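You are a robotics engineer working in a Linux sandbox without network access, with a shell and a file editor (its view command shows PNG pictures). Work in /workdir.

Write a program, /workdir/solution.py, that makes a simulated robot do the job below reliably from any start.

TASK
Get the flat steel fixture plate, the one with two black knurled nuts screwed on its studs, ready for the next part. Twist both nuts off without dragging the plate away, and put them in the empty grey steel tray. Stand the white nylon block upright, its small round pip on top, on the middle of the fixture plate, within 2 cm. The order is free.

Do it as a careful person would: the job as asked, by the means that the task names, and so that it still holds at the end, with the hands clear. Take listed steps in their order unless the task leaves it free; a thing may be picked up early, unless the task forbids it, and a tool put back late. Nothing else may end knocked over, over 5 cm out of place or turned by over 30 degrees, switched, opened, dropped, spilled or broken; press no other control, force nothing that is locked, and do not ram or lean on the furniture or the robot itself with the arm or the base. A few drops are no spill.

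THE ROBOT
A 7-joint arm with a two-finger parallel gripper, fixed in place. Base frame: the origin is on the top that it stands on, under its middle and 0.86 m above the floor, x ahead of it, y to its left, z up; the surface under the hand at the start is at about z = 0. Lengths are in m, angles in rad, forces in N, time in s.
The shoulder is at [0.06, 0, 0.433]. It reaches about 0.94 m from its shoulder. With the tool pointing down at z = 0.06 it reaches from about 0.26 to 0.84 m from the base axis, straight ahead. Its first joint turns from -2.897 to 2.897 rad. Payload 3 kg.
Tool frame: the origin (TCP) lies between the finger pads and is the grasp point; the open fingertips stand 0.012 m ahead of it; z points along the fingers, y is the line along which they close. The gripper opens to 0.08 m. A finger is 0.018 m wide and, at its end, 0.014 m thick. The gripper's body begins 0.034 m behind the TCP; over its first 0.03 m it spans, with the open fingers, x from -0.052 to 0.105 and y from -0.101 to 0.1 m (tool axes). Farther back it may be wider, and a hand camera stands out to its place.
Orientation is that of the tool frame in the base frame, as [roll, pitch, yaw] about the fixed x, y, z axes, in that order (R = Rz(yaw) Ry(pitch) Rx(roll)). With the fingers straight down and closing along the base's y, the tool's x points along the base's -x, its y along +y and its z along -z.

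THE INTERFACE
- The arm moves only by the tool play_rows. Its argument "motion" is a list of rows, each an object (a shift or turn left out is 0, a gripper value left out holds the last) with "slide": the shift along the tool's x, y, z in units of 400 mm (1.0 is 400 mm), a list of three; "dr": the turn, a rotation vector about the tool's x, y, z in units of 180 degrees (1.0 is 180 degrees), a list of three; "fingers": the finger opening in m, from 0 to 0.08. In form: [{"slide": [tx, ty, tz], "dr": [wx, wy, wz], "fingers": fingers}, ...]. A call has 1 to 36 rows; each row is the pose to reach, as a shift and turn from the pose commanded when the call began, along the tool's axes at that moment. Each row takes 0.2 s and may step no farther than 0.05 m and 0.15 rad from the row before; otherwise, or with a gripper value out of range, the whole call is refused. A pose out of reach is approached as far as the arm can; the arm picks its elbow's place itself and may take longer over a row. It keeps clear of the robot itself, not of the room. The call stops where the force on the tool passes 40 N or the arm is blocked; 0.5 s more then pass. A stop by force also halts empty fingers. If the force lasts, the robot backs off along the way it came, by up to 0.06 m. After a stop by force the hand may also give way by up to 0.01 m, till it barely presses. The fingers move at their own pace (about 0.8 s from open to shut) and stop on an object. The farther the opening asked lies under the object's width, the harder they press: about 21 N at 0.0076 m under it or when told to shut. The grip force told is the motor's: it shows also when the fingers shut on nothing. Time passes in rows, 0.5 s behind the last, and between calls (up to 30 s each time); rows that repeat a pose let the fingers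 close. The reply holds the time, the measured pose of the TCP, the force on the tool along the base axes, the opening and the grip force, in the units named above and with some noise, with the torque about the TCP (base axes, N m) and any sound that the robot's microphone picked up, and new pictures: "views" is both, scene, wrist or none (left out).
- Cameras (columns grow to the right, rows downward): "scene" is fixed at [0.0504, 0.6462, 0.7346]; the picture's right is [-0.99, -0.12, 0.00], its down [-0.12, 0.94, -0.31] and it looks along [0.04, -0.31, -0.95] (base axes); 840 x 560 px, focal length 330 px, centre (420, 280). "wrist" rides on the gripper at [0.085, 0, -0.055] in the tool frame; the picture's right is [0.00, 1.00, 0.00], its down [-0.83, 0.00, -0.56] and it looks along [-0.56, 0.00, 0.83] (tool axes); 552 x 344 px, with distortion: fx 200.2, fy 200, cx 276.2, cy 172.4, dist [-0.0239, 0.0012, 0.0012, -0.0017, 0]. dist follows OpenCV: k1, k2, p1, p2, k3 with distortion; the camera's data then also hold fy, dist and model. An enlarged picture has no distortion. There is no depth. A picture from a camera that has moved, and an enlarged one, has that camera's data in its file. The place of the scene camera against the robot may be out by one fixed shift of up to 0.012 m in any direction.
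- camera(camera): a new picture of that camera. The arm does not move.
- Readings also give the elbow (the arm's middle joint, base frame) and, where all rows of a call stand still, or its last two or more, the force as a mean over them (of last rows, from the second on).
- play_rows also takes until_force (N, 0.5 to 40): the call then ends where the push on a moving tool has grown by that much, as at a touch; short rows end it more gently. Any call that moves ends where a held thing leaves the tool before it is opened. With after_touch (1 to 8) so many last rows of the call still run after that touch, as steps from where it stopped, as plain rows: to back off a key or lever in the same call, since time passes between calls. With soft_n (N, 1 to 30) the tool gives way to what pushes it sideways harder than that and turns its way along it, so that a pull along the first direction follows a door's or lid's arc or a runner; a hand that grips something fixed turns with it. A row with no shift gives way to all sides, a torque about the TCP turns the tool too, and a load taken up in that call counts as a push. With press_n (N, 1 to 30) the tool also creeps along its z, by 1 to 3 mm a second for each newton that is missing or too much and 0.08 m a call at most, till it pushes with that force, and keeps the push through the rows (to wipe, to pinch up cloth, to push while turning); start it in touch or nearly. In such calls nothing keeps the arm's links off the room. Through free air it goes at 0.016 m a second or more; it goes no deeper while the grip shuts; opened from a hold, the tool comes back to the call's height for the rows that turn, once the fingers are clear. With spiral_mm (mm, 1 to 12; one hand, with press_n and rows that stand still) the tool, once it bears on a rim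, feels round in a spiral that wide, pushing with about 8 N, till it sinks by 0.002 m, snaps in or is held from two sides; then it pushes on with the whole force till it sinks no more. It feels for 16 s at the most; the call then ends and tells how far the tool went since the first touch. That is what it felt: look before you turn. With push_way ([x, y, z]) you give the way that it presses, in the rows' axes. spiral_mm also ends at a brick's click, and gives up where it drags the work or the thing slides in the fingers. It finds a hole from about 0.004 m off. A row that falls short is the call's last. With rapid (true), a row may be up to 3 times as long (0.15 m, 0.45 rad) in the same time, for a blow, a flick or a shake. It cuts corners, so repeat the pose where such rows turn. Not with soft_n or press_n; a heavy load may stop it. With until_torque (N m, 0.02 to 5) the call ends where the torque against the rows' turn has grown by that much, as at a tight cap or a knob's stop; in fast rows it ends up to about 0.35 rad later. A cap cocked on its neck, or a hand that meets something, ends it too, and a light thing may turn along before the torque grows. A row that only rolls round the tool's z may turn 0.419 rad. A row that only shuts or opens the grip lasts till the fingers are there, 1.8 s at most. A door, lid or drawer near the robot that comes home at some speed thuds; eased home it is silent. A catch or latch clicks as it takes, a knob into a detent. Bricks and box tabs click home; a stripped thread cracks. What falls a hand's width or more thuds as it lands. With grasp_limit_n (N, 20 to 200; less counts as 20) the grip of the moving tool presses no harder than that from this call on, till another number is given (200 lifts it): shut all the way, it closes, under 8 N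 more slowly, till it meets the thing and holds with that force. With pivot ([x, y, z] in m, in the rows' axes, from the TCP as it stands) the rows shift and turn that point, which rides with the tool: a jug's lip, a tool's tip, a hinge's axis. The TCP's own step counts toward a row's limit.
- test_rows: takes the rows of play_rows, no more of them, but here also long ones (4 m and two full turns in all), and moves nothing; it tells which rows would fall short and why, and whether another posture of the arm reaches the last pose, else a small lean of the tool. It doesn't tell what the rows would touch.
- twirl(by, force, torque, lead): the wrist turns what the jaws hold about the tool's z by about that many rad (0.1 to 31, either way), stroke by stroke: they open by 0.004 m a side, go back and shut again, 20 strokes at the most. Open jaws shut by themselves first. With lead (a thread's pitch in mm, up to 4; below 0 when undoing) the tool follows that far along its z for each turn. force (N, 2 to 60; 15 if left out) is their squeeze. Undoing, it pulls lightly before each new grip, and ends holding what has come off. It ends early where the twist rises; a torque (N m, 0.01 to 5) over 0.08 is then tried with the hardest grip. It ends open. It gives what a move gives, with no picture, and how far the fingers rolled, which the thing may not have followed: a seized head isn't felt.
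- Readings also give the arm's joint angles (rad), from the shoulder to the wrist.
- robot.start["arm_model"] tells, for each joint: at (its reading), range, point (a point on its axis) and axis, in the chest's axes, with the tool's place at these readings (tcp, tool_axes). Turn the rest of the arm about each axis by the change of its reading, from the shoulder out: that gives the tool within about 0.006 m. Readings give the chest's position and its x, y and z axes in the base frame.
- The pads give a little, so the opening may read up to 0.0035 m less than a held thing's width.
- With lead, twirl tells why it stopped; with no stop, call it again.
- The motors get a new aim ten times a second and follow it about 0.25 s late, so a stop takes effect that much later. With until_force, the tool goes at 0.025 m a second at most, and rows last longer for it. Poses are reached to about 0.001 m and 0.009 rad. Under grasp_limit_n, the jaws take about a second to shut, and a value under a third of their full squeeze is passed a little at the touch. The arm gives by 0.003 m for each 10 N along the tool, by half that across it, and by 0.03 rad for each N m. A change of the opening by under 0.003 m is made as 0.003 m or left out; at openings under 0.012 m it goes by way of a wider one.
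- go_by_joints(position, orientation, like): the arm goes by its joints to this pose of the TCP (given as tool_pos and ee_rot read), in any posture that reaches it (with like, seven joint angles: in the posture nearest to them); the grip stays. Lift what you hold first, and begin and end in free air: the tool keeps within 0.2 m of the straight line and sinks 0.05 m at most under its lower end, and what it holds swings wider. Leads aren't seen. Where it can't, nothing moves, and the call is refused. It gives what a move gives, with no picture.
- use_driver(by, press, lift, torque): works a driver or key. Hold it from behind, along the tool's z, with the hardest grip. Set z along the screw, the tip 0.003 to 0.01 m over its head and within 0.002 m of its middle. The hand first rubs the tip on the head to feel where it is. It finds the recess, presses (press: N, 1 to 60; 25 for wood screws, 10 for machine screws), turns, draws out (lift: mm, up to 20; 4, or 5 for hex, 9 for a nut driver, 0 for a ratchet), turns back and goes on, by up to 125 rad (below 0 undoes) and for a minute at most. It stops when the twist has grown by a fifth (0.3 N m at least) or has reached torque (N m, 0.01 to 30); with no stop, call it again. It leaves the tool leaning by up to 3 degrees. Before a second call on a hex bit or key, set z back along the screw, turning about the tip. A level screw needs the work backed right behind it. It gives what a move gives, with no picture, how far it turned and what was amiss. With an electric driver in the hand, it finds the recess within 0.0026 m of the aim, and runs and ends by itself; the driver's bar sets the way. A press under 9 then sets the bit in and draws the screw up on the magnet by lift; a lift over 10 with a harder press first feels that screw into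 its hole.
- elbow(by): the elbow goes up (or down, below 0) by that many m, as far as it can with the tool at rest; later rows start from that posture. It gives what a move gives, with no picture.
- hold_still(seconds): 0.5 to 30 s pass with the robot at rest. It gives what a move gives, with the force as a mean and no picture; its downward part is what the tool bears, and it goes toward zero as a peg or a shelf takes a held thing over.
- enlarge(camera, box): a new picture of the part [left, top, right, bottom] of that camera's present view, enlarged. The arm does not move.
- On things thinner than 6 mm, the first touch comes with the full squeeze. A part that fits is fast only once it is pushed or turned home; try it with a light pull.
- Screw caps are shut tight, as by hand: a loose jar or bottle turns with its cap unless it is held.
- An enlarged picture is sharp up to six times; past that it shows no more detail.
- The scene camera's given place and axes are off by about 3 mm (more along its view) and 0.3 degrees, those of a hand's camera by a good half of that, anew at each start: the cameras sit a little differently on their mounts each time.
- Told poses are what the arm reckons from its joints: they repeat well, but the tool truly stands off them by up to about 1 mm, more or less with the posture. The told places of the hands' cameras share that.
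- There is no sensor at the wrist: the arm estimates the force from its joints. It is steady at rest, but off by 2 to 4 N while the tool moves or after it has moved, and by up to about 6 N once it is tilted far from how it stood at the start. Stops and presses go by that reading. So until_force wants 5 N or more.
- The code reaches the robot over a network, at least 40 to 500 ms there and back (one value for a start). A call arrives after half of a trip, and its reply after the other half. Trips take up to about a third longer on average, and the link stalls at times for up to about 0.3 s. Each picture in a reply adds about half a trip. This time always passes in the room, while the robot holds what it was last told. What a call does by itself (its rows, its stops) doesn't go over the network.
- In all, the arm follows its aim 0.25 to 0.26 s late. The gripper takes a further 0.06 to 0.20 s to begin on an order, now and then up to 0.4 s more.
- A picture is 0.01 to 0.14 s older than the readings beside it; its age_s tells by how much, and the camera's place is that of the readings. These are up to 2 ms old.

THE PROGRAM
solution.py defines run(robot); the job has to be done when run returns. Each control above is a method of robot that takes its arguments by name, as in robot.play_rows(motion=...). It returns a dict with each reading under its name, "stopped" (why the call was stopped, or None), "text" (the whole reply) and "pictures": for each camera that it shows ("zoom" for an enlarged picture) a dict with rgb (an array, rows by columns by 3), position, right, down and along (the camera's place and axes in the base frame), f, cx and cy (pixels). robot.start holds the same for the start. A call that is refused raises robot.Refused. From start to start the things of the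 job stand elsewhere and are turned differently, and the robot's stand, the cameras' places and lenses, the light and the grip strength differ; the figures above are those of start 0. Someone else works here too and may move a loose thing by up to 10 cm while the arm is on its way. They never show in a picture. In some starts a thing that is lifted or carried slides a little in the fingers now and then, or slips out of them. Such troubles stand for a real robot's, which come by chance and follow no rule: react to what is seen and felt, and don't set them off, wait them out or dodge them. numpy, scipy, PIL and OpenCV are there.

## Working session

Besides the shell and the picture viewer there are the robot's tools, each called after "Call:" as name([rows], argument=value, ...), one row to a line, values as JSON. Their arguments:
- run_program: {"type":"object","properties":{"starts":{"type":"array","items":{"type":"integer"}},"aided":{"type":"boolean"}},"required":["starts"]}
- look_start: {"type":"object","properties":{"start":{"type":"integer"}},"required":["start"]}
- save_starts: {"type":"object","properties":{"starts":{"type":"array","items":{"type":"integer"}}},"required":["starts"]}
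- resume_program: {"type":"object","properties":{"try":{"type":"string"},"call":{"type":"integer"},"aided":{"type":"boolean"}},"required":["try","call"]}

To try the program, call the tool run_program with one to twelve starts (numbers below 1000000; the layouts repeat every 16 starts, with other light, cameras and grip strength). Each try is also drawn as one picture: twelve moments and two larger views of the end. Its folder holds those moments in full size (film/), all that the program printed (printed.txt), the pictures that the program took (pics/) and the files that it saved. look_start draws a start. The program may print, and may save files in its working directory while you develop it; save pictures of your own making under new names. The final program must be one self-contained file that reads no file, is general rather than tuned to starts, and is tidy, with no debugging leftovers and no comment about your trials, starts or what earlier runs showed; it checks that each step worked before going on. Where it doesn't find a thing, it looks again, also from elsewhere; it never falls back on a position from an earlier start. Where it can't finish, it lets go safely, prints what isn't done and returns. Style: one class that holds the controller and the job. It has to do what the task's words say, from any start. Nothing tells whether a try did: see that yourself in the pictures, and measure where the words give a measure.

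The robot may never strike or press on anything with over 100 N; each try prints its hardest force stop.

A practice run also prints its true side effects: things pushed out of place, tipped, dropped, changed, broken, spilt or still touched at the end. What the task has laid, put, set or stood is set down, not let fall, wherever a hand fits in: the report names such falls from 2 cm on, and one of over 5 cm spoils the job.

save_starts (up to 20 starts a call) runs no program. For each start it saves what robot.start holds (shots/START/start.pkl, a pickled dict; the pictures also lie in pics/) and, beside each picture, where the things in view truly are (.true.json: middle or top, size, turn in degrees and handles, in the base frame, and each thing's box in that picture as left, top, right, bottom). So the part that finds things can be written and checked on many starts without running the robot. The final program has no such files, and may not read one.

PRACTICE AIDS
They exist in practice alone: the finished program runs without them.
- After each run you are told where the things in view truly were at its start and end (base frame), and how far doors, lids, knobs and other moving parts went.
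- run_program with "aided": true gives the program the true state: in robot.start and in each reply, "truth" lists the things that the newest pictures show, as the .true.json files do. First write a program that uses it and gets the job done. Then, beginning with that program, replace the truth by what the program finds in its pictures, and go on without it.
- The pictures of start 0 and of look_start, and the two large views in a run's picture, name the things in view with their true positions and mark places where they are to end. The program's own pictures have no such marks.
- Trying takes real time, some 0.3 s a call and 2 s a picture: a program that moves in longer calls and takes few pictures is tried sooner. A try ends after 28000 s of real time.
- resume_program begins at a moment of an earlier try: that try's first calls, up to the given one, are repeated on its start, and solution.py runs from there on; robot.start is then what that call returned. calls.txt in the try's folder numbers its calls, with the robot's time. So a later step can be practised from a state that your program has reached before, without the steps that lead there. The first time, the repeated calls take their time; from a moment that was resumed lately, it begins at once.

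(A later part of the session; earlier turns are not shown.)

Call:
run_program(starts=[5035,5036,5037,5038,5039,5040,5041,5042,5043,5044,5045,5046])

```text
start 5035: the program ran to its end; ended at 547 s after 237 calls; force stops 0; side effects: none; picture: runs/031_start5035/film.png
truly, at the start (base frame, m): fixture plate middle [0.438, 0.438, 0.023], turned 45.0 degrees; arbor tray top [0.615, 0.615, 0.004], turned 45.0 degrees; nylon blank middle [0.203, 0.59, 0.022], turned 45.0 degrees
truly, at the end (base frame, m): fixture plate middle [0.436, 0.437, 0.023], turned 45.0 degrees; arbor tray top [0.615, 0.615, 0.004], turned 45.0 degrees; nylon blank middle [0.438, 0.436, 0.042], turned 45.0 degrees; nylon pip middle [0.438, 0.436, 0.064], slid to 0.0 (shut 0.0, open 0.005); front bush middle [0.191, 0.445, 0.027], slid to 0.0 (shut 0.0, open 0.016); steel link middle [0.202, 0.457, 0.011], turned 45.0 degrees; knurled nut middle [0.566, 0.563, 0.014], turned -162.0 degrees; knurled nut middle [0.597, 0.599, 0.014], turned -158.0 degrees; collet nut middle [0.354, 0.749, 0.083], turned 45.0 degrees; collet middle [0.354, 0.749, 0.072], turned 65.0 degrees; steel link middle [0.139, 0.52, 0.011], turned 45.0 degrees; arbor tray middle [0.615, 0.615, 0.02], turned 45.0 degrees; collet chuck middle [0.354, 0.749, 0.042], turned 45.0 degrees; collet middle [0.156, 0.672, 0.024], turned 45.0 degrees; collet tray middle [0.17, 0.721, 0.01], turned 45.0 degrees; aluminium blank middle [0.576, 0.781, 0.022], turned 45.0 degrees
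truly, parts that move: front bush slides from 0 (shut) to 16 (open) mm: 0 at the start, 0 to 0 on the way, 0 at the end; nylon pip slides from 0 (shut) to 5 (open) mm: -0 at the start, -0 to -0 on the way, 0 at the end; middle bench drawer slides from 0 (shut) to 360 (open) mm: 0 at the start, 0 to 0 on the way, 0 at the end; rear bush slides from 0 (shut) to 16 (open) mm: 0 at the start, 0 to 0 on the way, 0 at the end; aluminium pip slides from 0 (shut) to 5 (open) mm: -0 at the start, -0 to -0 on the way, -0 at the end; brass pip slides from 0 (shut) to 5 (open) mm: 0 at the start, 0 to 0 on the way, 0 at the end; right bench drawer slides from 0 (shut) to 360 (open) mm: 0 at the start, 0 to 0 on the way, 0 at the end
Done: both nuts lie in the tray and the block stands on the middle of the plate.

start 5036: the program ran to its end; ended at 509 s after 238 calls; force stops 0; side effects: none; picture: runs/031_start5036/film.png
truly, at the start (base frame, m): fixture plate middle [0.474, 0.474, 0.023], turned 45.0 degrees; arbor tray top [0.651, 0.65, 0.004], turned 45.0 degrees; nylon blank middle [0.427, 0.6, 0.022], turned 45.0 degrees; knurled nut middle [0.446, 0.445, 0.038], turned 45.0 degrees; knurled nut middle [0.502, 0.502, 0.038], turned 45.0 degrees; nylon pip middle [0.427, 0.6, 0.044], slid to -0.0 (shut 0.0, open 0.005); front bush middle [0.226, 0.481, 0.027], slid to 0.0 (shut 0.0, open 0.016); steel link middle [0.238, 0.492, 0.011], turned 45.0 degrees
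truly, at the end (base frame, m): fixture plate middle [0.473, 0.473, 0.023], turned 45.0 degrees; arbor tray top [0.651, 0.651, 0.004], turned 45.0 degrees; nylon blank middle [0.473, 0.473, 0.042], turned 46.0 degrees; nylon pip middle [0.473, 0.473, 0.064], slid to 0.0 (shut 0.0, open 0.005); front bush middle [0.226, 0.481, 0.027], slid to 0.0 (shut 0.0, open 0.016); steel link middle [0.238, 0.492, 0.011], turned 45.0 degrees; knurled nut middle [0.606, 0.595, 0.014], turned -162.0 degrees; knurled nut middle [0.625, 0.636, 0.014], turned -161.0 degrees; collet nut middle [0.389, 0.785, 0.083], turned 45.0 degrees; collet middle [0.389, 0.785, 0.072], turned 65.0 degrees; steel link middle [0.174, 0.556, 0.011], turned 45.0 degrees; arbor tray middle [0.651, 0.651, 0.02], turned 45.0 degrees; collet chuck middle [0.389, 0.785, 0.042], turned 45.0 degrees; collet middle [0.191, 0.707, 0.024], turned 45.0 degrees; collet tray middle [0.205, 0.757, 0.01], turned 45.0 degrees; collet middle [0.164, 0.751, 0.024], turned 85.0 degrees
truly, parts that move: nylon pip slides from 0 (shut) to 5 (open) mm: -0 at the start, -0 to -0 on the way, 0 at the end; front bush slides from 0 (shut) to 16 (open) mm: 0 at the start, 0 to 0 on the way, 0 at the end; aluminium pip slides from 0 (shut) to 5 (open) mm: -0 at the start, -0 to -0 on the way, -0 at the end; brass pip slides from 0 (shut) to 5 (open) mm: 0 at the start, 0 to 0 on the way, 0 at the end; rear bush slides from 0 (shut) to 16 (open) mm: 0 at the start, 0 to 0 on the way, 0 at the end
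Done: both nuts lie in the tray and the block stands on the middle of the plate.

start 5037: the program ran to its end; ended at 601 s after 294 calls; force stops 0; side effects: none; picture: runs/031_start5037/film.png
truly, at the start (base frame, m): fixture plate middle [0.438, 0.438, 0.023], turned 45.0 degrees; nylon blank middle [0.335, 0.603, 0.022], turned 45.0 degrees; knurled nut middle [0.41, 0.41, 0.038], turned 45.0 degrees; knurled nut middle [0.467, 0.467, 0.038], turned 45.0 degrees
truly, at the end (base frame, m): fixture plate middle [0.438, 0.437, 0.023], turned 45.0 degrees; arbor tray top [0.615, 0.615, 0.004], turned 45.0 degrees; nylon blank middle [0.44, 0.436, 0.042], turned 46.0 degrees; nylon pip middle [0.44, 0.436, 0.064], slid to 0.0 (shut 0.0, open 0.005); front bush middle [0.191, 0.445, 0.027], slid to 0.0 (shut 0.0, open 0.016); steel link middle [0.202, 0.457, 0.011], turned 45.0 degrees; knurled nut middle [0.565, 0.562, 0.014], turned 98.0 degrees; knurled nut middle [0.598, 0.598, 0.014], turned -139.0 degrees; collet nut middle [0.354, 0.749, 0.083], turned 45.0 degrees; rear bush middle [0.127, 0.509, 0.027], slid to 0.0 (shut 0.0, open 0.016); steel link middle [0.139, 0.52, 0.011], turned 45.0 degrees; arbor tray middle [0.615, 0.615, 0.02], turned 45.0 degrees; collet chuck middle [0.354, 0.749, 0.042], turned 45.0 degrees; middle bench drawer middle [0.474, 0.516, -0.15], slid to 0.0 (shut 0.0, open 0.36); collet middle [0.156, 0.672, 0.024], turned 45.0 degrees; press ram middle [0.021, 0.403, 0.243], slid to 0.0 (shut 0.0, open 0.06)
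truly, parts that move: front bush slides from 0 (shut) to 16 (open) mm: 0 at the start, 0 to 0 on the way, 0 at the end; middle bench drawer slides from 0 (shut) to 360 (open) mm: 0 at the start, 0 to 0 on the way, 0 at the end; rear bush slides from 0 (shut) to 16 (open) mm: 0 at the start, 0 to 0 on the way, 0 at the end; nylon pip slides from 0 (shut) to 5 (open) mm: -0 at the start, -0 to -0 on the way, 0 at the end; aluminium pip slides from 0 (shut) to 5 (open) mm: -0 at the start, -0 to -0 on the way, -0 at the end; brass pip slides from 0 (shut) to 5 (open) mm: 0 at the start, 0 to 0 on the way, 0 at the end; left bench drawer slides from 0 (shut) to 360 (open) mm: 0 at the start, 0 to 0 on the way, 0 at the end; right bench drawer slides from 0 (shut) to 360 (open) mm: 0 at the start, 0 to 0 on the way, 0 at the end
Setback: the nylon block is no longer where it was.
Done: both nuts lie in the tray and the block stands on the middle of the plate.

start 5038: the program ran to its end; ended at 534 s after 242 calls; force stops 0; side effects: none; picture: runs/031_start5038/film.png
truly, at the start (base frame, m): fixture plate middle [0.403, 0.403, 0.023], turned 45.0 degrees; arbor tray top [0.58, 0.58, 0.004], turned 45.0 degrees; nylon blank middle [0.309, 0.562, 0.022], turned 45.0 degrees; knurled nut middle [0.375, 0.375, 0.038], turned 45.0 degrees; front bush middle [0.156, 0.41, 0.027], slid to 0.0 (shut 0.0, open 0.016); steel link middle [0.167, 0.421, 0.011], turned 45.0 degrees; press ram middle [-0.014, 0.368, 0.243], slid to 0.0 (shut 0.0, open 0.06); nylon pip middle [0.309, 0.562, 0.044], slid to -0.0 (shut 0.0, open 0.005); knurled nut middle [0.431, 0.431, 0.038], turned 45.0 degrees; press lever middle [-0.031, 0.458, 0.326], turned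 to 0.0 degrees (shut 0.0, open 150.0); rear bush middle [0.092, 0.474, 0.027], slid to 0.0 (shut 0.0, open 0.016); steel link middle [0.103, 0.485, 0.011], turned 45.0 degrees; collet nut middle [0.318, 0.714, 0.083], turned 45.0 degrees; collet middle [0.12, 0.636, 0.024], turned 45.0 degrees; collet middle [0.318, 0.714, 0.072], turned 65.0 degrees; collet chuck middle [0.318, 0.714, 0.042], turned 45.0 degrees
truly, at the end (base frame, m): fixture plate middle [0.402, 0.402, 0.023], turned 46.0 degrees; arbor tray top [0.58, 0.58, 0.004], turned 45.0 degrees; nylon blank middle [0.403, 0.401, 0.042], turned 135.0 degrees; nylon pip middle [0.403, 0.401, 0.064], slid to 0.0 (shut 0.0, open 0.005); front bush middle [0.156, 0.41, 0.027], slid to 0.0 (shut 0.0, open 0.016); steel link middle [0.167, 0.421, 0.011], turned 45.0 degrees; knurled nut middle [0.528, 0.528, 0.014], turned -163.0 degrees; knurled nut middle [0.565, 0.554, 0.014], turned -162.0 degrees; collet nut middle [0.318, 0.714, 0.083], turned 45.0 degrees; rear bush middle [0.092, 0.474, 0.027], slid to 0.0 (shut 0.0, open 0.016); collet middle [0.318, 0.714, 0.072], turned 65.0 degrees; steel link middle [0.103, 0.485, 0.011], turned 45.0 degrees; arbor tray middle [0.58, 0.58, 0.02], turned 45.0 degrees; collet middle [0.12, 0.636, 0.024], turned 45.0 degrees; press ram middle [-0.014, 0.368, 0.243], slid to 0.0 (shut 0.0, open 0.06); collet tray middle [0.134, 0.686, 0.01], turned 45.0 degrees
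truly, parts that move: front bush slides from 0 (shut) to 16 (open) mm: 0 at the start, 0 to 0 on the way, 0 at the end; press ram slides from 0 (shut) to 60 (open) mm: 0 at the start, 0 to 0 on the way, 0 at the end; nylon pip slides from 0 (shut) to 5 (open) mm: -0 at the start, -0 to -0 on the way, 0 at the end; press lever turns from 0 (shut) to 150 (open) degrees: 0 at the start, 0 to 0 on the way, 0 at the end; rear bush slides from 0 (shut) to 16 (open) mm: 0 at the start, 0 to 0 on the way, 0 at the end; aluminium pip slides from 0 (shut) to 5 (open) mm: -0 at the start, -0 to -0 on the way, -0 at the end; brass pip slides from 0 (shut) to 5 (open) mm: 0 at the start, 0 to 0 on the way, 0 at the end
Done: both nuts lie in the tray and the block stands on the middle of the plate.

start 5039: the program ran to its end; ended at 630 s after 263 calls; force stops 0; side effects: none; picture: runs/031_start5039/film.png
truly, at the start (base frame, m): fixture plate middle [0.42, 0.0, 0.023], turned 0.0 degrees; arbor tray top [0.67, 0.0, 0.004], turned 0.0 degrees; nylon blank middle [0.696, 0.234, 0.022], turned 0.0 degrees; knurled nut middle [0.46, 0.0, 0.038], turned 0.0 degrees; knurled nut middle [0.38, 0.0, 0.038], turned 0.0 degrees; arbor tray middle [0.67, 0.0, 0.02], turned 0.0 degrees
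truly, at the end (base frame, m): fixture plate middle [0.42, 0.0, 0.023], turned 0.0 degrees; arbor tray top [0.67, 0.0, 0.004], turned 0.0 degrees; nylon blank middle [0.421, 0.0, 0.042], turned 180.0 degrees; nylon pip middle [0.421, 0.0, 0.064], slid to 0.0 (shut 0.0, open 0.005); knurled nut middle [0.593, 0.0, 0.014], turned 118.0 degrees; front bush middle [0.25, 0.18, 0.027], slid to 0.0 (shut 0.0, open 0.016); steel link middle [0.266, 0.18, 0.011], turned 0.0 degrees; knurled nut middle [0.634, -0.008, 0.014], turned 153.0 degrees; collet nut middle [0.58, 0.28, 0.083], turned 0.0 degrees; rear bush middle [0.25, 0.27, 0.027], slid to 0.0 (shut 0.0, open 0.016); steel link middle [0.266, 0.27, 0.011], turned 0.0 degrees; arbor tray middle [0.67, 0.0, 0.02], turned 0.0 degrees; collet chuck middle [0.58, 0.28, 0.042], turned 0.0 degrees; middle bench drawer middle [0.5, 0.03, -0.15], slid to 0.0 (shut 0.0, open 0.36); press ram middle [0.1, 0.27, 0.243], slid to 0.0 (shut 0.0, open 0.06); collet tray middle [0.43, 0.39, 0.01], turned 0.0 degrees
truly, parts that move: press lever turns from 0 (shut) to 150 (open) degrees: 0 at the start, 0 to 0 on the way, 0 at the end; press ram slides from 0 (shut) to 60 (open) mm: 0 at the start, 0 to 0 on the way, 0 at the end; front bush slides from 0 (shut) to 16 (open) mm: 0 at the start, 0 to 0 on the way, 0 at the end; rear bush slides from 0 (shut) to 16 (open) mm: 0 at the start, 0 to 0 on the way, 0 at the end; middle bench drawer slides from 0 (shut) to 360 (open) mm: 0 at the start, 0 to 0 on the way, 0 at the end; aluminium pip slides from 0 (shut) to 5 (open) mm: -0 at the start, -0 to -0 on the way, -0 at the end; brass pip slides from 0 (shut) to 5 (open) mm: 0 at the start, 0 to 0 on the way, 0 at the end; nylon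 pip slides from 0 (shut) to 5 (open) mm: -0 at the start, -0 to -0 on the way, 0 at the end
Done: both nuts lie in the tray and the block stands on the middle of the plate.

start 5040: the program ran to its end; ended at 662 s after 315 calls; force stops 0; side effects: none; picture: runs/031_start5040/film.png
truly, at the start (base frame, m): fixture plate middle [0.403, 0.403, 0.023], turned 45.0 degrees; arbor tray top [0.58, 0.58, 0.004], turned 45.0 degrees; nylon blank middle [0.387, 0.699, 0.022], turned 45.0 degrees; knurled nut middle [0.375, 0.375, 0.038], turned 45.0 degrees; knurled nut middle [0.431, 0.431, 0.038], turned 45.0 degrees; front bush middle [0.156, 0.41, 0.027], slid to 0.0 (shut 0.0, open 0.016); steel link middle [0.167, 0.421, 0.011], turned 45.0 degrees; arbor tray middle [0.58, 0.58, 0.02], turned 45.0 degrees; middle bench drawer middle [0.438, 0.481, -0.15], slid to 0.0 (shut 0.0, open 0.36); rear bush middle [0.092, 0.474, 0.027], slid to 0.0 (shut 0.0, open 0.016); steel link middle [0.103, 0.485, 0.011], turned 45.0 degrees; collet nut middle [0.318, 0.714, 0.083], turned 45.0 degrees; collet chuck middle [0.318, 0.714, 0.042], turned 45.0 degrees
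truly, at the end (base frame, m): fixture plate middle [0.401, 0.402, 0.023], turned 45.0 degrees; arbor tray top [0.58, 0.58, 0.004], turned 45.0 degrees; nylon blank middle [0.401, 0.402, 0.042], turned 135.0 degrees; nylon pip middle [0.401, 0.402, 0.064], slid to 0.0 (shut 0.0, open 0.005); front bush middle [0.156, 0.41, 0.027], slid to 0.0 (shut 0.0, open 0.016); steel link middle [0.167, 0.421, 0.011], turned 45.0 degrees; knurled nut middle [0.528, 0.528, 0.014], turned -163.0 degrees; knurled nut middle [0.557, 0.558, 0.014], turned -88.0 degrees; collet nut middle [0.318, 0.714, 0.083], turned 45.0 degrees; rear bush middle [0.092, 0.474, 0.027], slid to 0.0 (shut 0.0, open 0.016); steel link middle [0.103, 0.485, 0.011], turned 45.0 degrees; collet chuck middle [0.318, 0.714, 0.042], turned 45.0 degrees; arbor tray middle [0.58, 0.58, 0.02], turned 45.0 degrees; collet middle [0.12, 0.636, 0.024], turned 45.0 degrees; middle bench drawer middle [0.438, 0.481, -0.15], slid to 0.0 (shut 0.0, open 0.36); collet tray middle [0.134, 0.686, 0.01], turned 45.0 degrees
truly, parts that move: front bush slides from 0 (shut) to 16 (open) mm: 0 at the start, 0 to 0 on the way, 0 at the end; middle bench drawer slides from 0 (shut) to 360 (open) mm: 0 at the start, 0 to 0 on the way, 0 at the end; rear bush slides from 0 (shut) to 16 (open) mm: 0 at the start, 0 to 0 on the way, 0 at the end; aluminium pip slides from 0 (shut) to 5 (open) mm: -0 at the start, -0 to -0 on the way, -0 at the end; brass pip slides from 0 (shut) to 5 (open) mm: 0 at the start, 0 to 0 on the way, 0 at the end; nylon pip slides from 0 (shut) to 5 (open) mm: -0 at the start, -0 to -0 on the way, 0 at the end; left bench drawer slides from 0 (shut) to 360 (open) mm: 0 at the start, 0 to 0 on the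 way, 0 at the end; right bench drawer slides from 0 (shut) to 360 (open) mm: 0 at the start, 0 to 0 on the way, 0 at the end
Setback: the nylon block is no longer where it was.
Done: both nuts lie in the tray and the block stands on the middle of the plate.

start 5041: the program ran to its end; ended at 838 s after 420 calls; force stops 0; side effects: none; picture: runs/031_start5041/film.png
truly, at the start (base frame, m): fixture plate middle [0.438, 0.438, 0.023], turned 45.0 degrees; arbor tray top [0.615, 0.615, 0.004], turned 45.0 degrees; nylon blank middle [0.263, 0.58, 0.022], turned 45.0 degrees; press ram middle [0.021, 0.403, 0.243], slid to 0.0 (shut 0.0, open 0.06); press lever middle [0.005, 0.493, 0.326], turned to 0.0 degrees (shut 0.0, open 150.0); dull burr middle [-0.043, 0.268, 0.006], slid to 0.0 (shut 0.0, open 0.003); bright burr middle [0.0, 0.226, 0.006], slid to -0.0 (shut 0.0, open 0.003); front bush middle [0.191, 0.445, 0.027], slid to 0.0 (shut 0.0, open 0.016); steel link middle [0.139, 0.52, 0.011], turned 45.0 degrees; steel flat middle [-0.099, 0.212, 0.006], turned 45.0 degrees; grey rag middle [-0.2, 0.302, 0.003], its own corners [[-0.203, 0.158, 0.003], [-0.059, 0.294, 0.003], [-0.195, 0.438, 0.004], [-0.338, 0.303, 0.003]], 100% lying open; steel link middle [0.202, 0.457, 0.011], turned 45.0 degrees; steel flat middle [-0.057, 0.17, 0.006], turned 45.0 degrees; lid middle [-0.417, 0.446, 0.216], turned 45.0 degrees; oil pot middle [-0.283, 0.481, 0.023], turned 45.0 degrees; measuring jug middle [-0.109, 0.725, 0.073], turned -45.0 degrees
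truly, at the end (base frame, m): fixture plate middle [0.437, 0.437, 0.023], turned 45.0 degrees; arbor tray top [0.615, 0.615, 0.004], turned 45.0 degrees; nylon blank middle [0.438, 0.437, 0.042], turned 135.0 degrees; nylon pip middle [0.438, 0.437, 0.064], slid to 0.0 (shut 0.0, open 0.005); front bush middle [0.191, 0.445, 0.027], slid to 0.0 (shut 0.0, open 0.016); steel link middle [0.202, 0.457, 0.011], turned 45.0 degrees; knurled nut middle [0.565, 0.565, 0.014], turned -163.0 degrees; knurled nut middle [0.596, 0.598, 0.014], turned -162.0 degrees; collet nut middle [0.354, 0.749, 0.083], turned 45.0 degrees; rear bush middle [0.127, 0.509, 0.027], slid to 0.0 (shut 0.0, open 0.016); steel link middle [0.139, 0.52, 0.011], turned 45.0 degrees; arbor tray middle [0.615, 0.615, 0.02], turned 45.0 degrees; collet chuck middle [0.354, 0.749, 0.042], turned 45.0 degrees; collet middle [0.156, 0.672, 0.024], turned 45.0 degrees; middle bench drawer middle [0.474, 0.516, -0.15], slid to 0.0 (shut 0.0, open 0.36); press ram middle [0.021, 0.403, 0.243], slid to 0.0 (shut 0.0, open 0.06)
truly, parts that move: press ram slides from 0 (shut) to 60 (open) mm: 0 at the start, 0 to 0 on the way, 0 at the end; press lever turns from 0 (shut) to 150 (open) degrees: 0 at the start, 0 to 0 on the way, 0 at the end; dull burr slides from 0 (shut) to 3 (open) mm: 0 at the start, 0 to 0 on the way, 0 at the end; bright burr slides from 0 (shut) to 3 (open) mm: -0 at the start, -0 to -0 on the way, -0 at the end; front bush slides from 0 (shut) to 16 (open) mm: 0 at the start, 0 to 0 on the way, 0 at the end; middle bench drawer slides from 0 (shut) to 360 (open) mm: 0 at the start, 0 to 0 on the way, 0 at the end; nylon pip slides from 0 (shut) to 5 (open) mm: -0 at the start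, -0 to -0 on the way, 0 at the end; aluminium pip slides from 0 (shut) to 5 (open) mm: -0 at the start, -0 to -0 on the way, -0 at the end
Setback: the nylon block slipped out of the fingers.
Setback: the nylon block slipped out of the fingers.
Setback: the nylon block slipped out of the fingers.
Done: both nuts lie in the tray and the block stands on the middle of the plate.

start 5042: the program ran to its end; ended at 668 s after 327 calls; force stops 0; side effects: none; picture: runs/031_start5042/film.png
truly, at the start (base frame, m): fixture plate middle [0.403, 0.403, 0.023], turned 45.0 degrees; arbor tray top [0.58, 0.58, 0.004], turned 45.0 degrees; nylon blank middle [0.363, 0.496, 0.022], turned 45.0 degrees; knurled nut middle [0.375, 0.375, 0.038], turned 45.0 degrees; nylon pip middle [0.363, 0.496, 0.044], slid to -0.0 (shut 0.0, open 0.005); knurled nut middle [0.431, 0.431, 0.038], turned 45.0 degrees; front bush middle [0.156, 0.41, 0.027], slid to 0.0 (shut 0.0, open 0.016); steel link middle [0.167, 0.421, 0.011], turned 45.0 degrees; rear bush middle [0.092, 0.474, 0.027], slid to 0.0 (shut 0.0, open 0.016); steel link middle [0.103, 0.485, 0.011], turned 45.0 degrees; press ram middle [-0.014, 0.368, 0.243], slid to 0.0 (shut 0.0, open 0.06); press lever middle [-0.031, 0.458, 0.326], turned to 0.0 degrees (shut 0.0, open 150.0); collet nut middle [0.318, 0.714, 0.083], turned 45.0 degrees; collet middle [0.318, 0.714, 0.072], turned 65.0 degrees; collet middle [0.12, 0.636, 0.024], turned 45.0 degrees; collet chuck middle [0.318, 0.714, 0.042], turned 45.0 degrees
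truly, at the end (base frame, m): fixture plate middle [0.404, 0.403, 0.023], turned 46.0 degrees; arbor tray top [0.58, 0.58, 0.004], turned 45.0 degrees; nylon blank middle [0.403, 0.402, 0.042], turned -45.0 degrees; nylon pip middle [0.403, 0.402, 0.064], slid to 0.0 (shut 0.0, open 0.005); front bush middle [0.156, 0.41, 0.027], slid to 0.0 (shut 0.0, open 0.016); steel link middle [0.167, 0.421, 0.011], turned 45.0 degrees; knurled nut middle [0.528, 0.529, 0.014], turned -57.0 degrees; knurled nut middle [0.565, 0.552, 0.014], turned -150.0 degrees; rear bush middle [0.092, 0.474, 0.027], slid to 0.0 (shut 0.0, open 0.016); steel link middle [0.103, 0.485, 0.011], turned 45.0 degrees; arbor tray middle [0.58, 0.58, 0.02], turned 45.0 degrees; collet middle [0.12, 0.636, 0.024], turned 45.0 degrees; middle bench drawer middle [0.438, 0.481, -0.15], slid to 0.0 (shut 0.0, open 0.36); press ram middle [-0.014, 0.368, 0.243], slid to 0.0 (shut 0.0, open 0.06); collet tray middle [0.134, 0.686, 0.01], turned 45.0 degrees; collet middle [0.093, 0.68, 0.024], turned 85.0 degrees
truly, parts that move: nylon pip slides from 0 (shut) to 5 (open) mm: -0 at the start, -0 to -0 on the way, 0 at the end; front bush slides from 0 (shut) to 16 (open) mm: 0 at the start, 0 to 0 on the way, 0 at the end; rear bush slides from 0 (shut) to 16 (open) mm: 0 at the start, 0 to 0 on the way, 0 at the end; press ram slides from 0 (shut) to 60 (open) mm: 0 at the start, 0 to 0 on the way, 0 at the end; press lever turns from 0 (shut) to 150 (open) degrees: 0 at the start, 0 to 0 on the way, 0 at the end; middle bench drawer slides from 0 (shut) to 360 (open) mm: 0 at the start, 0 to 0 on the way, 0 at the end; aluminium pip slides from 0 (shut) to 5 (open) mm: -0 at the start, -0 to -0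 on the way, -0 at the end; brass pip slides from 0 (shut) to 5 (open) mm: 0 at the start, 0 to 0 on the way, 0 at the end
Setback: the nut slipped out of the fingers.
Setback: the nut is no longer where it was.
Done: both nuts lie in the tray and the block stands on the middle of the plate.

start 5043: the program ran to its end; ended at 571 s after 243 calls; force stops 0; side effects: none; picture: runs/031_start5043/film.png
truly, at the start (base frame, m): fixture plate middle [0.403, 0.403, 0.023], turned 45.0 degrees; arbor tray top [0.58, 0.58, 0.004], turned 45.0 degrees; nylon blank middle [0.414, 0.604, 0.022], turned 45.0 degrees; press lever middle [-0.031, 0.458, 0.326], turned to 0.0 degrees (shut 0.0, open 150.0); press ram middle [-0.014, 0.368, 0.243], slid to 0.0 (shut 0.0, open 0.06); rear bush middle [0.092, 0.474, 0.027], slid to 0.0 (shut 0.0, open 0.016); front bush middle [0.156, 0.41, 0.027], slid to 0.0 (shut 0.0, open 0.016); steel link middle [0.103, 0.485, 0.011], turned 45.0 degrees; steel link middle [0.167, 0.421, 0.011], turned 45.0 degrees; dull burr middle [-0.078, 0.233, 0.006], slid to 0.0 (shut 0.0, open 0.003); collet middle [0.12, 0.636, 0.024], turned 45.0 degrees; bright burr middle [-0.036, 0.19, 0.006], slid to -0.0 (shut 0.0, open 0.003); collet middle [0.093, 0.68, 0.024], turned 85.0 degrees; end mill middle [-0.021, 0.714, 0.055], turned 45.0 degrees; measuring jug middle [-0.145, 0.689, 0.073], turned -45.0 degrees; steel flat middle [-0.134, 0.177, 0.006], turned 45.0 degrees
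truly, at the end (base frame, m): fixture plate middle [0.402, 0.403, 0.023], turned 46.0 degrees; arbor tray top [0.58, 0.58, 0.004], turned 45.0 degrees; nylon blank middle [0.402, 0.403, 0.042], turned 45.0 degrees; nylon pip middle [0.402, 0.403, 0.064], slid to 0.0 (shut 0.0, open 0.005); front bush middle [0.156, 0.41, 0.027], slid to 0.0 (shut 0.0, open 0.016); steel link middle [0.167, 0.421, 0.011], turned 45.0 degrees; knurled nut middle [0.53, 0.529, 0.014], turned -162.0 degrees; knurled nut middle [0.565, 0.553, 0.014], turned -163.0 degrees; collet nut middle [0.318, 0.714, 0.083], turned 45.0 degrees; collet middle [0.318, 0.714, 0.072], turned 65.0 degrees; rear bush middle [0.092, 0.474, 0.027], slid to 0.0 (shut 0.0, open 0.016); steel link middle [0.103, 0.485, 0.011], turned 45.0 degrees; arbor tray middle [0.58, 0.58, 0.02], turned 45.0 degrees; collet middle [0.12, 0.636, 0.024], turned 45.0 degrees; press ram middle [-0.014, 0.368, 0.243], slid to 0.0 (shut 0.0, open 0.06); collet tray middle [0.134, 0.686, 0.01], turned 45.0 degrees
truly, parts that move: press lever turns from 0 (shut) to 150 (open) degrees: 0 at the start, 0 to 0 on the way, 0 at the end; press ram slides from 0 (shut) to 60 (open) mm: 0 at the start, 0 to 0 on the way, 0 at the end; rear bush slides from 0 (shut) to 16 (open) mm: 0 at the start, 0 to 0 on the way, 0 at the end; front bush slides from 0 (shut) to 16 (open) mm: 0 at the start, 0 to 0 on the way, 0 at the end; dull burr slides from 0 (shut) to 3 (open) mm: 0 at the start, 0 to 0 on the way, 0 at the end; bright burr slides from 0 (shut) to 3 (open) mm: -0 at the start, -0 to -0 on the way, -0 at the end; nylon pip slides from 0 (shut) to 5 (open) mm: -0 at the start, -0 to -0 on the way, 0 at the end; aluminium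 pip slides from 0 (shut) to 5 (open) mm: -0 at the start, -0 to -0 on the way, -0 at the end
Done: both nuts lie in the tray and the block stands on the middle of the plate.

start 5044: the program ran to its end; ended at 658 s after 282 calls; force stops 0; side effects: none; picture: runs/031_start5044/film.png
truly, at the start (base frame, m): fixture plate middle [0.474, 0.474, 0.023], turned 45.0 degrees; arbor tray top [0.651, 0.651, 0.004], turned 45.0 degrees; nylon blank middle [0.281, 0.678, 0.022], turned 45.0 degrees; knurled nut middle [0.445, 0.445, 0.038], turned 45.0 degrees; front bush middle [0.226, 0.481, 0.027], slid to 0.0 (shut 0.0, open 0.016); steel link middle [0.238, 0.492, 0.011], turned 45.0 degrees; press ram middle [0.057, 0.438, 0.243], slid to 0.0 (shut 0.0, open 0.06); knurled nut middle [0.502, 0.502, 0.038], turned 45.0 degrees; rear bush middle [0.163, 0.544, 0.027], slid to 0.0 (shut 0.0, open 0.016); steel link middle [0.174, 0.556, 0.011], turned 45.0 degrees; press lever middle [0.04, 0.529, 0.326], turned to 0.0 degrees (shut 0.0, open 150.0); nylon pip middle [0.281, 0.678, 0.044], slid to -0.0 (shut 0.0, open 0.005); bright burr middle [0.035, 0.261, 0.006], slid to -0.0 (shut 0.0, open 0.003); collet middle [0.191, 0.707, 0.024], turned 45.0 degrees; dull burr middle [-0.007, 0.303, 0.006], slid to 0.0 (shut 0.0, open 0.003); collet nut middle [0.389, 0.785, 0.083], turned 45.0 degrees
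truly, at the end (base frame, m): fixture plate middle [0.472, 0.473, 0.023], turned 46.0 degrees; arbor tray top [0.651, 0.651, 0.004], turned 45.0 degrees; nylon blank middle [0.472, 0.473, 0.042], turned 45.0 degrees; nylon pip middle [0.472, 0.473, 0.064], slid to 0.0 (shut 0.0, open 0.005); front bush middle [0.226, 0.481, 0.027], slid to 0.0 (shut 0.0, open 0.016); steel link middle [0.238, 0.492, 0.011], turned 45.0 degrees; knurled nut middle [0.609, 0.599, 0.014], turned -165.0 degrees; knurled nut middle [0.626, 0.644, 0.014], turned -158.0 degrees; collet nut middle [0.389, 0.785, 0.083], turned 45.0 degrees; collet middle [0.389, 0.785, 0.072], turned 65.0 degrees; rear bush middle [0.163, 0.544, 0.027], slid to 0.0 (shut 0.0, open 0.016); steel link middle [0.174, 0.556, 0.011], turned 45.0 degrees; collet chuck middle [0.389, 0.785, 0.042], turned 45.0 degrees; arbor tray middle [0.651, 0.651, 0.02], turned 45.0 degrees; collet middle [0.191, 0.707, 0.024], turned 45.0 degrees; press ram middle [0.057, 0.438, 0.243], slid to 0.0 (shut 0.0, open 0.06)
truly, parts that move: front bush slides from 0 (shut) to 16 (open) mm: 0 at the start, 0 to 0 on the way, 0 at the end; press ram slides from 0 (shut) to 60 (open) mm: 0 at the start, 0 to 0 on the way, 0 at the end; rear bush slides from 0 (shut) to 16 (open) mm: 0 at the start, 0 to 0 on the way, 0 at the end; press lever turns from 0 (shut) to 150 (open) degrees: 0 at the start, 0 to 0 on the way, 0 at the end; nylon pip slides from 0 (shut) to 5 (open) mm: -0 at the start, -0 to -0 on the way, 0 at the end; bright burr slides from 0 (shut) to 3 (open) mm: -0 at the start, -0 to -0 on the way, -0 at the end; dull burr slides from 0 (shut) to 3 (open) mm: 0 at the start, 0 to 0 on the way, 0 at the end; aluminium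 pip slides from 0 (shut) to 5 (open) mm: -0 at the start, -0 to -0 on the way, -0 at the end
Setback: the nylon block slipped out of the fingers.
Done: both nuts lie in the tray and the block stands on the middle of the plate.

start 5045: the program ran to its end; ended at 497 s after 251 calls; force stops 0; side effects: none; picture: runs/031_start5045/film.png
truly, at the start (base frame, m): fixture plate middle [0.438, 0.438, 0.023], turned 45.0 degrees; arbor tray top [0.615, 0.615, 0.004], turned 45.0 degrees; nylon blank middle [0.441, 0.722, 0.022], turned 45.0 degrees; knurled nut middle [0.41, 0.41, 0.038], turned 45.0 degrees; knurled nut middle [0.467, 0.467, 0.038], turned 45.0 degrees
truly, at the end (base frame, m): fixture plate middle [0.437, 0.435, 0.023], turned 45.0 degrees; arbor tray top [0.615, 0.615, 0.004], turned 45.0 degrees; nylon blank middle [0.437, 0.436, 0.042], turned 158.0 degrees; nylon pip middle [0.437, 0.436, 0.064], slid to 0.0 (shut 0.0, open 0.005); front bush middle [0.191, 0.445, 0.027], slid to 0.0 (shut 0.0, open 0.016); steel link middle [0.202, 0.457, 0.011], turned 45.0 degrees; knurled nut middle [0.564, 0.563, 0.014], turned 92.0 degrees; knurled nut middle [0.599, 0.588, 0.014], turned 99.0 degrees; rear bush middle [0.127, 0.509, 0.027], slid to 0.0 (shut 0.0, open 0.016); steel link middle [0.139, 0.52, 0.011], turned 45.0 degrees; arbor tray middle [0.615, 0.615, 0.02], turned 45.0 degrees; press ram middle [0.021, 0.403, 0.243], slid to 0.0 (shut 0.0, open 0.06); collet tray middle [0.17, 0.721, 0.01], turned 45.0 degrees; press lever middle [0.005, 0.493, 0.326], turned to 0.0 degrees (shut 0.0, open 150.0); aluminium blank middle [0.576, 0.781, 0.022], turned 45.0 degrees
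truly, parts that move: front bush slides from 0 (shut) to 16 (open) mm: 0 at the start, 0 to 0 on the way, 0 at the end; press ram slides from 0 (shut) to 60 (open) mm: 0 at the start, 0 to 0 on the way, 0 at the end; nylon pip slides from 0 (shut) to 5 (open) mm: -0 at the start, -0 to -0 on the way, 0 at the end; rear bush slides from 0 (shut) to 16 (open) mm: 0 at the start, 0 to 0 on the way, 0 at the end; press lever turns from 0 (shut) to 150 (open) degrees: 0 at the start, 0 to 0 on the way, 0 at the end; aluminium pip slides from 0 (shut) to 5 (open) mm: -0 at the start, -0 to -0 on the way, -0 at the end; brass pip slides from 0 (shut) to 5 (open) mm: 0 at the start, 0 to 0 on the way, 0 at the end; bright burr slides from 0 (shut) to 3 (open) mm: -0 at the start, -0 to -0 on the way, -0 at the end
Done: both nuts lie in the tray and the block stands on the middle of the plate.

start 5046: the program ran to its end; ended at 507 s after 237 calls; force stops 0; side effects: none; picture: runs/031_start5046/film.png
truly, at the start (base frame, m): fixture plate middle [0.438, 0.438, 0.023], turned 45.0 degrees; arbor tray top [0.615, 0.615, 0.004], turned 45.0 degrees; nylon blank middle [0.245, 0.587, 0.022], turned 45.0 degrees; knurled nut middle [0.41, 0.41, 0.038], turned 45.0 degrees; front bush middle [0.191, 0.445, 0.027], slid to 0.0 (shut 0.0, open 0.016); steel link middle [0.202, 0.457, 0.011], turned 45.0 degrees; knurled nut middle [0.467, 0.467, 0.038], turned 45.0 degrees; press ram middle [0.021, 0.403, 0.243], slid to 0.0 (shut 0.0, open 0.06); nylon pip middle [0.245, 0.587, 0.044], slid to -0.0 (shut 0.0, open 0.005); rear bush middle [0.127, 0.509, 0.027], slid to 0.0 (shut 0.0, open 0.016); steel link middle [0.139, 0.52, 0.011],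 turned 45.0 degrees; press lever middle [0.005, 0.493, 0.326], turned to 0.0 degrees (shut 0.0, open 150.0); collet middle [0.156, 0.672, 0.024], turned 45.0 degrees; left bench drawer middle [0.134, 0.177, -0.15], slid to 0.0 (shut 0.0, open 0.36)
truly, at the end (base frame, m): fixture plate middle [0.438, 0.437, 0.023], turned 46.0 degrees; arbor tray top [0.615, 0.615, 0.004], turned 45.0 degrees; nylon blank middle [0.438, 0.436, 0.042], turned 46.0 degrees; nylon pip middle [0.438, 0.436, 0.064], slid to 0.0 (shut 0.0, open 0.005); front bush middle [0.191, 0.445, 0.027], slid to 0.0 (shut 0.0, open 0.016); steel link middle [0.202, 0.457, 0.011], turned 45.0 degrees; knurled nut middle [0.563, 0.565, 0.014], turned -163.0 degrees; knurled nut middle [0.6, 0.589, 0.014], turned -161.0 degrees; collet nut middle [0.354, 0.75, 0.083], turned 45.0 degrees; rear bush middle [0.127, 0.509, 0.027], slid to 0.0 (shut 0.0, open 0.016); steel link middle [0.139, 0.52, 0.011], turned 45.0 degrees; arbor tray middle [0.615, 0.615, 0.02], turned 45.0 degrees; collet chuck middle [0.354, 0.75, 0.042], turned 45.0 degrees; collet middle [0.156, 0.672, 0.024], turned 45.0 degrees; middle bench drawer middle [0.474, 0.516, -0.15], slid to 0.0 (shut 0.0, open 0.36); collet tray middle [0.17, 0.721, 0.01], turned 45.0 degrees
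truly, parts that move: front bush slides from 0 (shut) to 16 (open) mm: 0 at the start, 0 to 0 on the way, 0 at the end; press ram slides from 0 (shut) to 60 (open) mm: 0 at the start, 0 to 0 on the way, 0 at the end; nylon pip slides from 0 (shut) to 5 (open) mm: -0 at the start, -0 to -0 on the way, 0 at the end; rear bush slides from 0 (shut) to 16 (open) mm: 0 at the start, 0 to 0 on the way, 0 at the end; press lever turns from 0 (shut) to 150 (open) degrees: 0 at the start, 0 to 0 on the way, 0 at the end; left bench drawer slides from 0 (shut) to 360 (open) mm: 0 at the start, 0 to 0 on the way, 0 at the end; middle bench drawer slides from 0 (shut) to 360 (open) mm: 0 at the start, 0 to 0 on the way, 0 at the end; aluminium pip slides from 0 (shut) to 5 (open) mm: -0 at the start, -0 to -0 on the way, -0 at the end
Done: both nuts lie in the tray and the block stands on the middle of the plate.
```

View /workdir/runs/031_start5041/film.png

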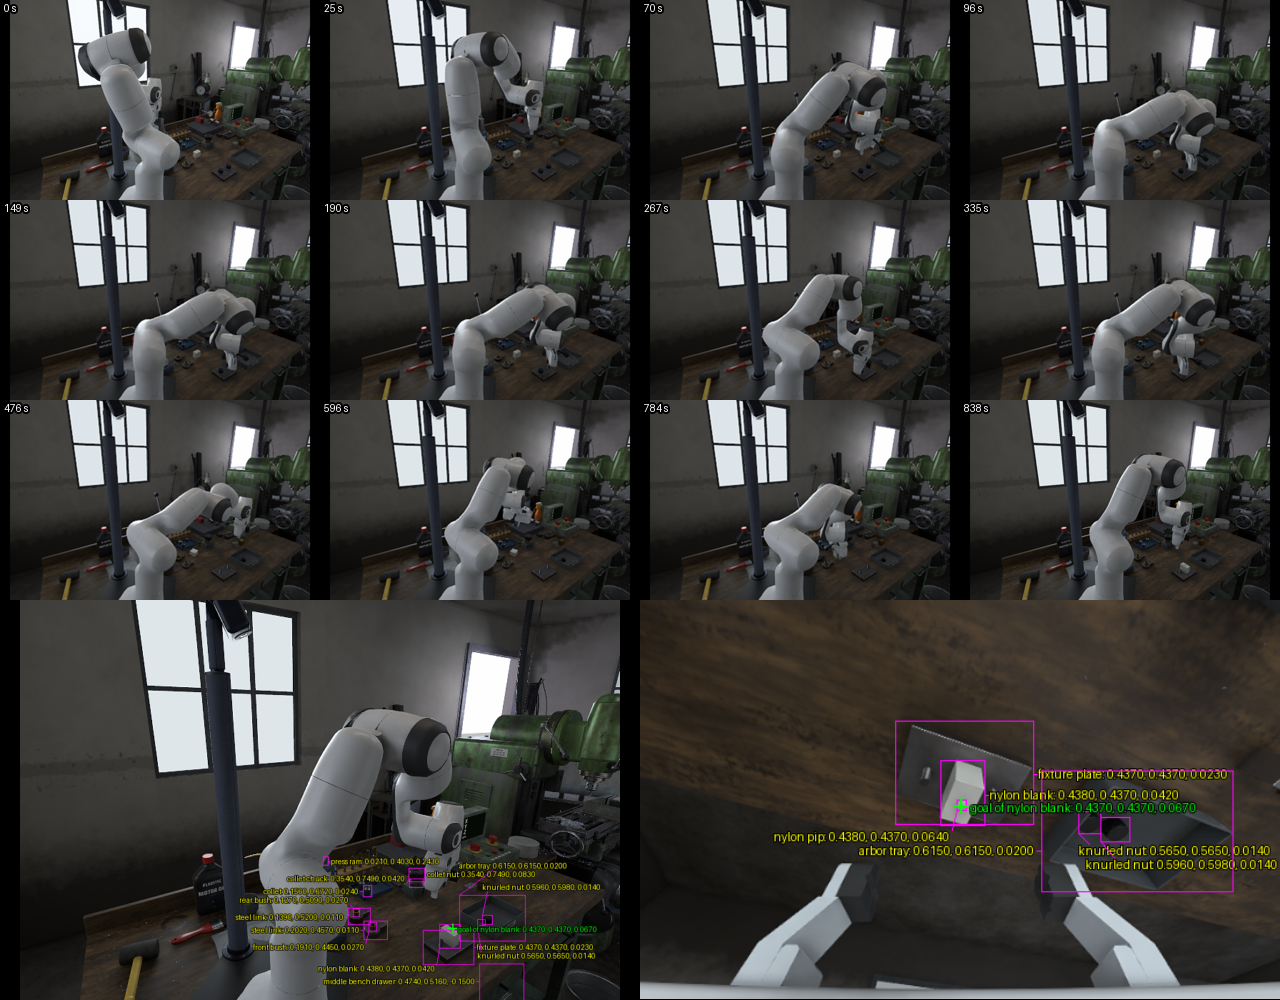

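```bash
cd /workdir; cmp solution.py runs/031_start5041/solution.py && echo "same file as run"; awk 'length>120' solution.py | wc -l; grep -c "open(\|pickle\|truth\|imwrite" solution.py; grep -n "^class \|^def run" solution.py; grep -n "#" solution.py | cut -c1-130
```

```text
same file as run
0
0
385:class FixtureJob:
931:def run(robot):
30:# The things. A cue weighs how lightness, warmth and any change of lightness step from outside an outline to inside.
46:# The robot.
400:    # ---- moving ----
501:    # ---- looking ----
658:    # ---- handling ----
753:    # ---- the job ----
```

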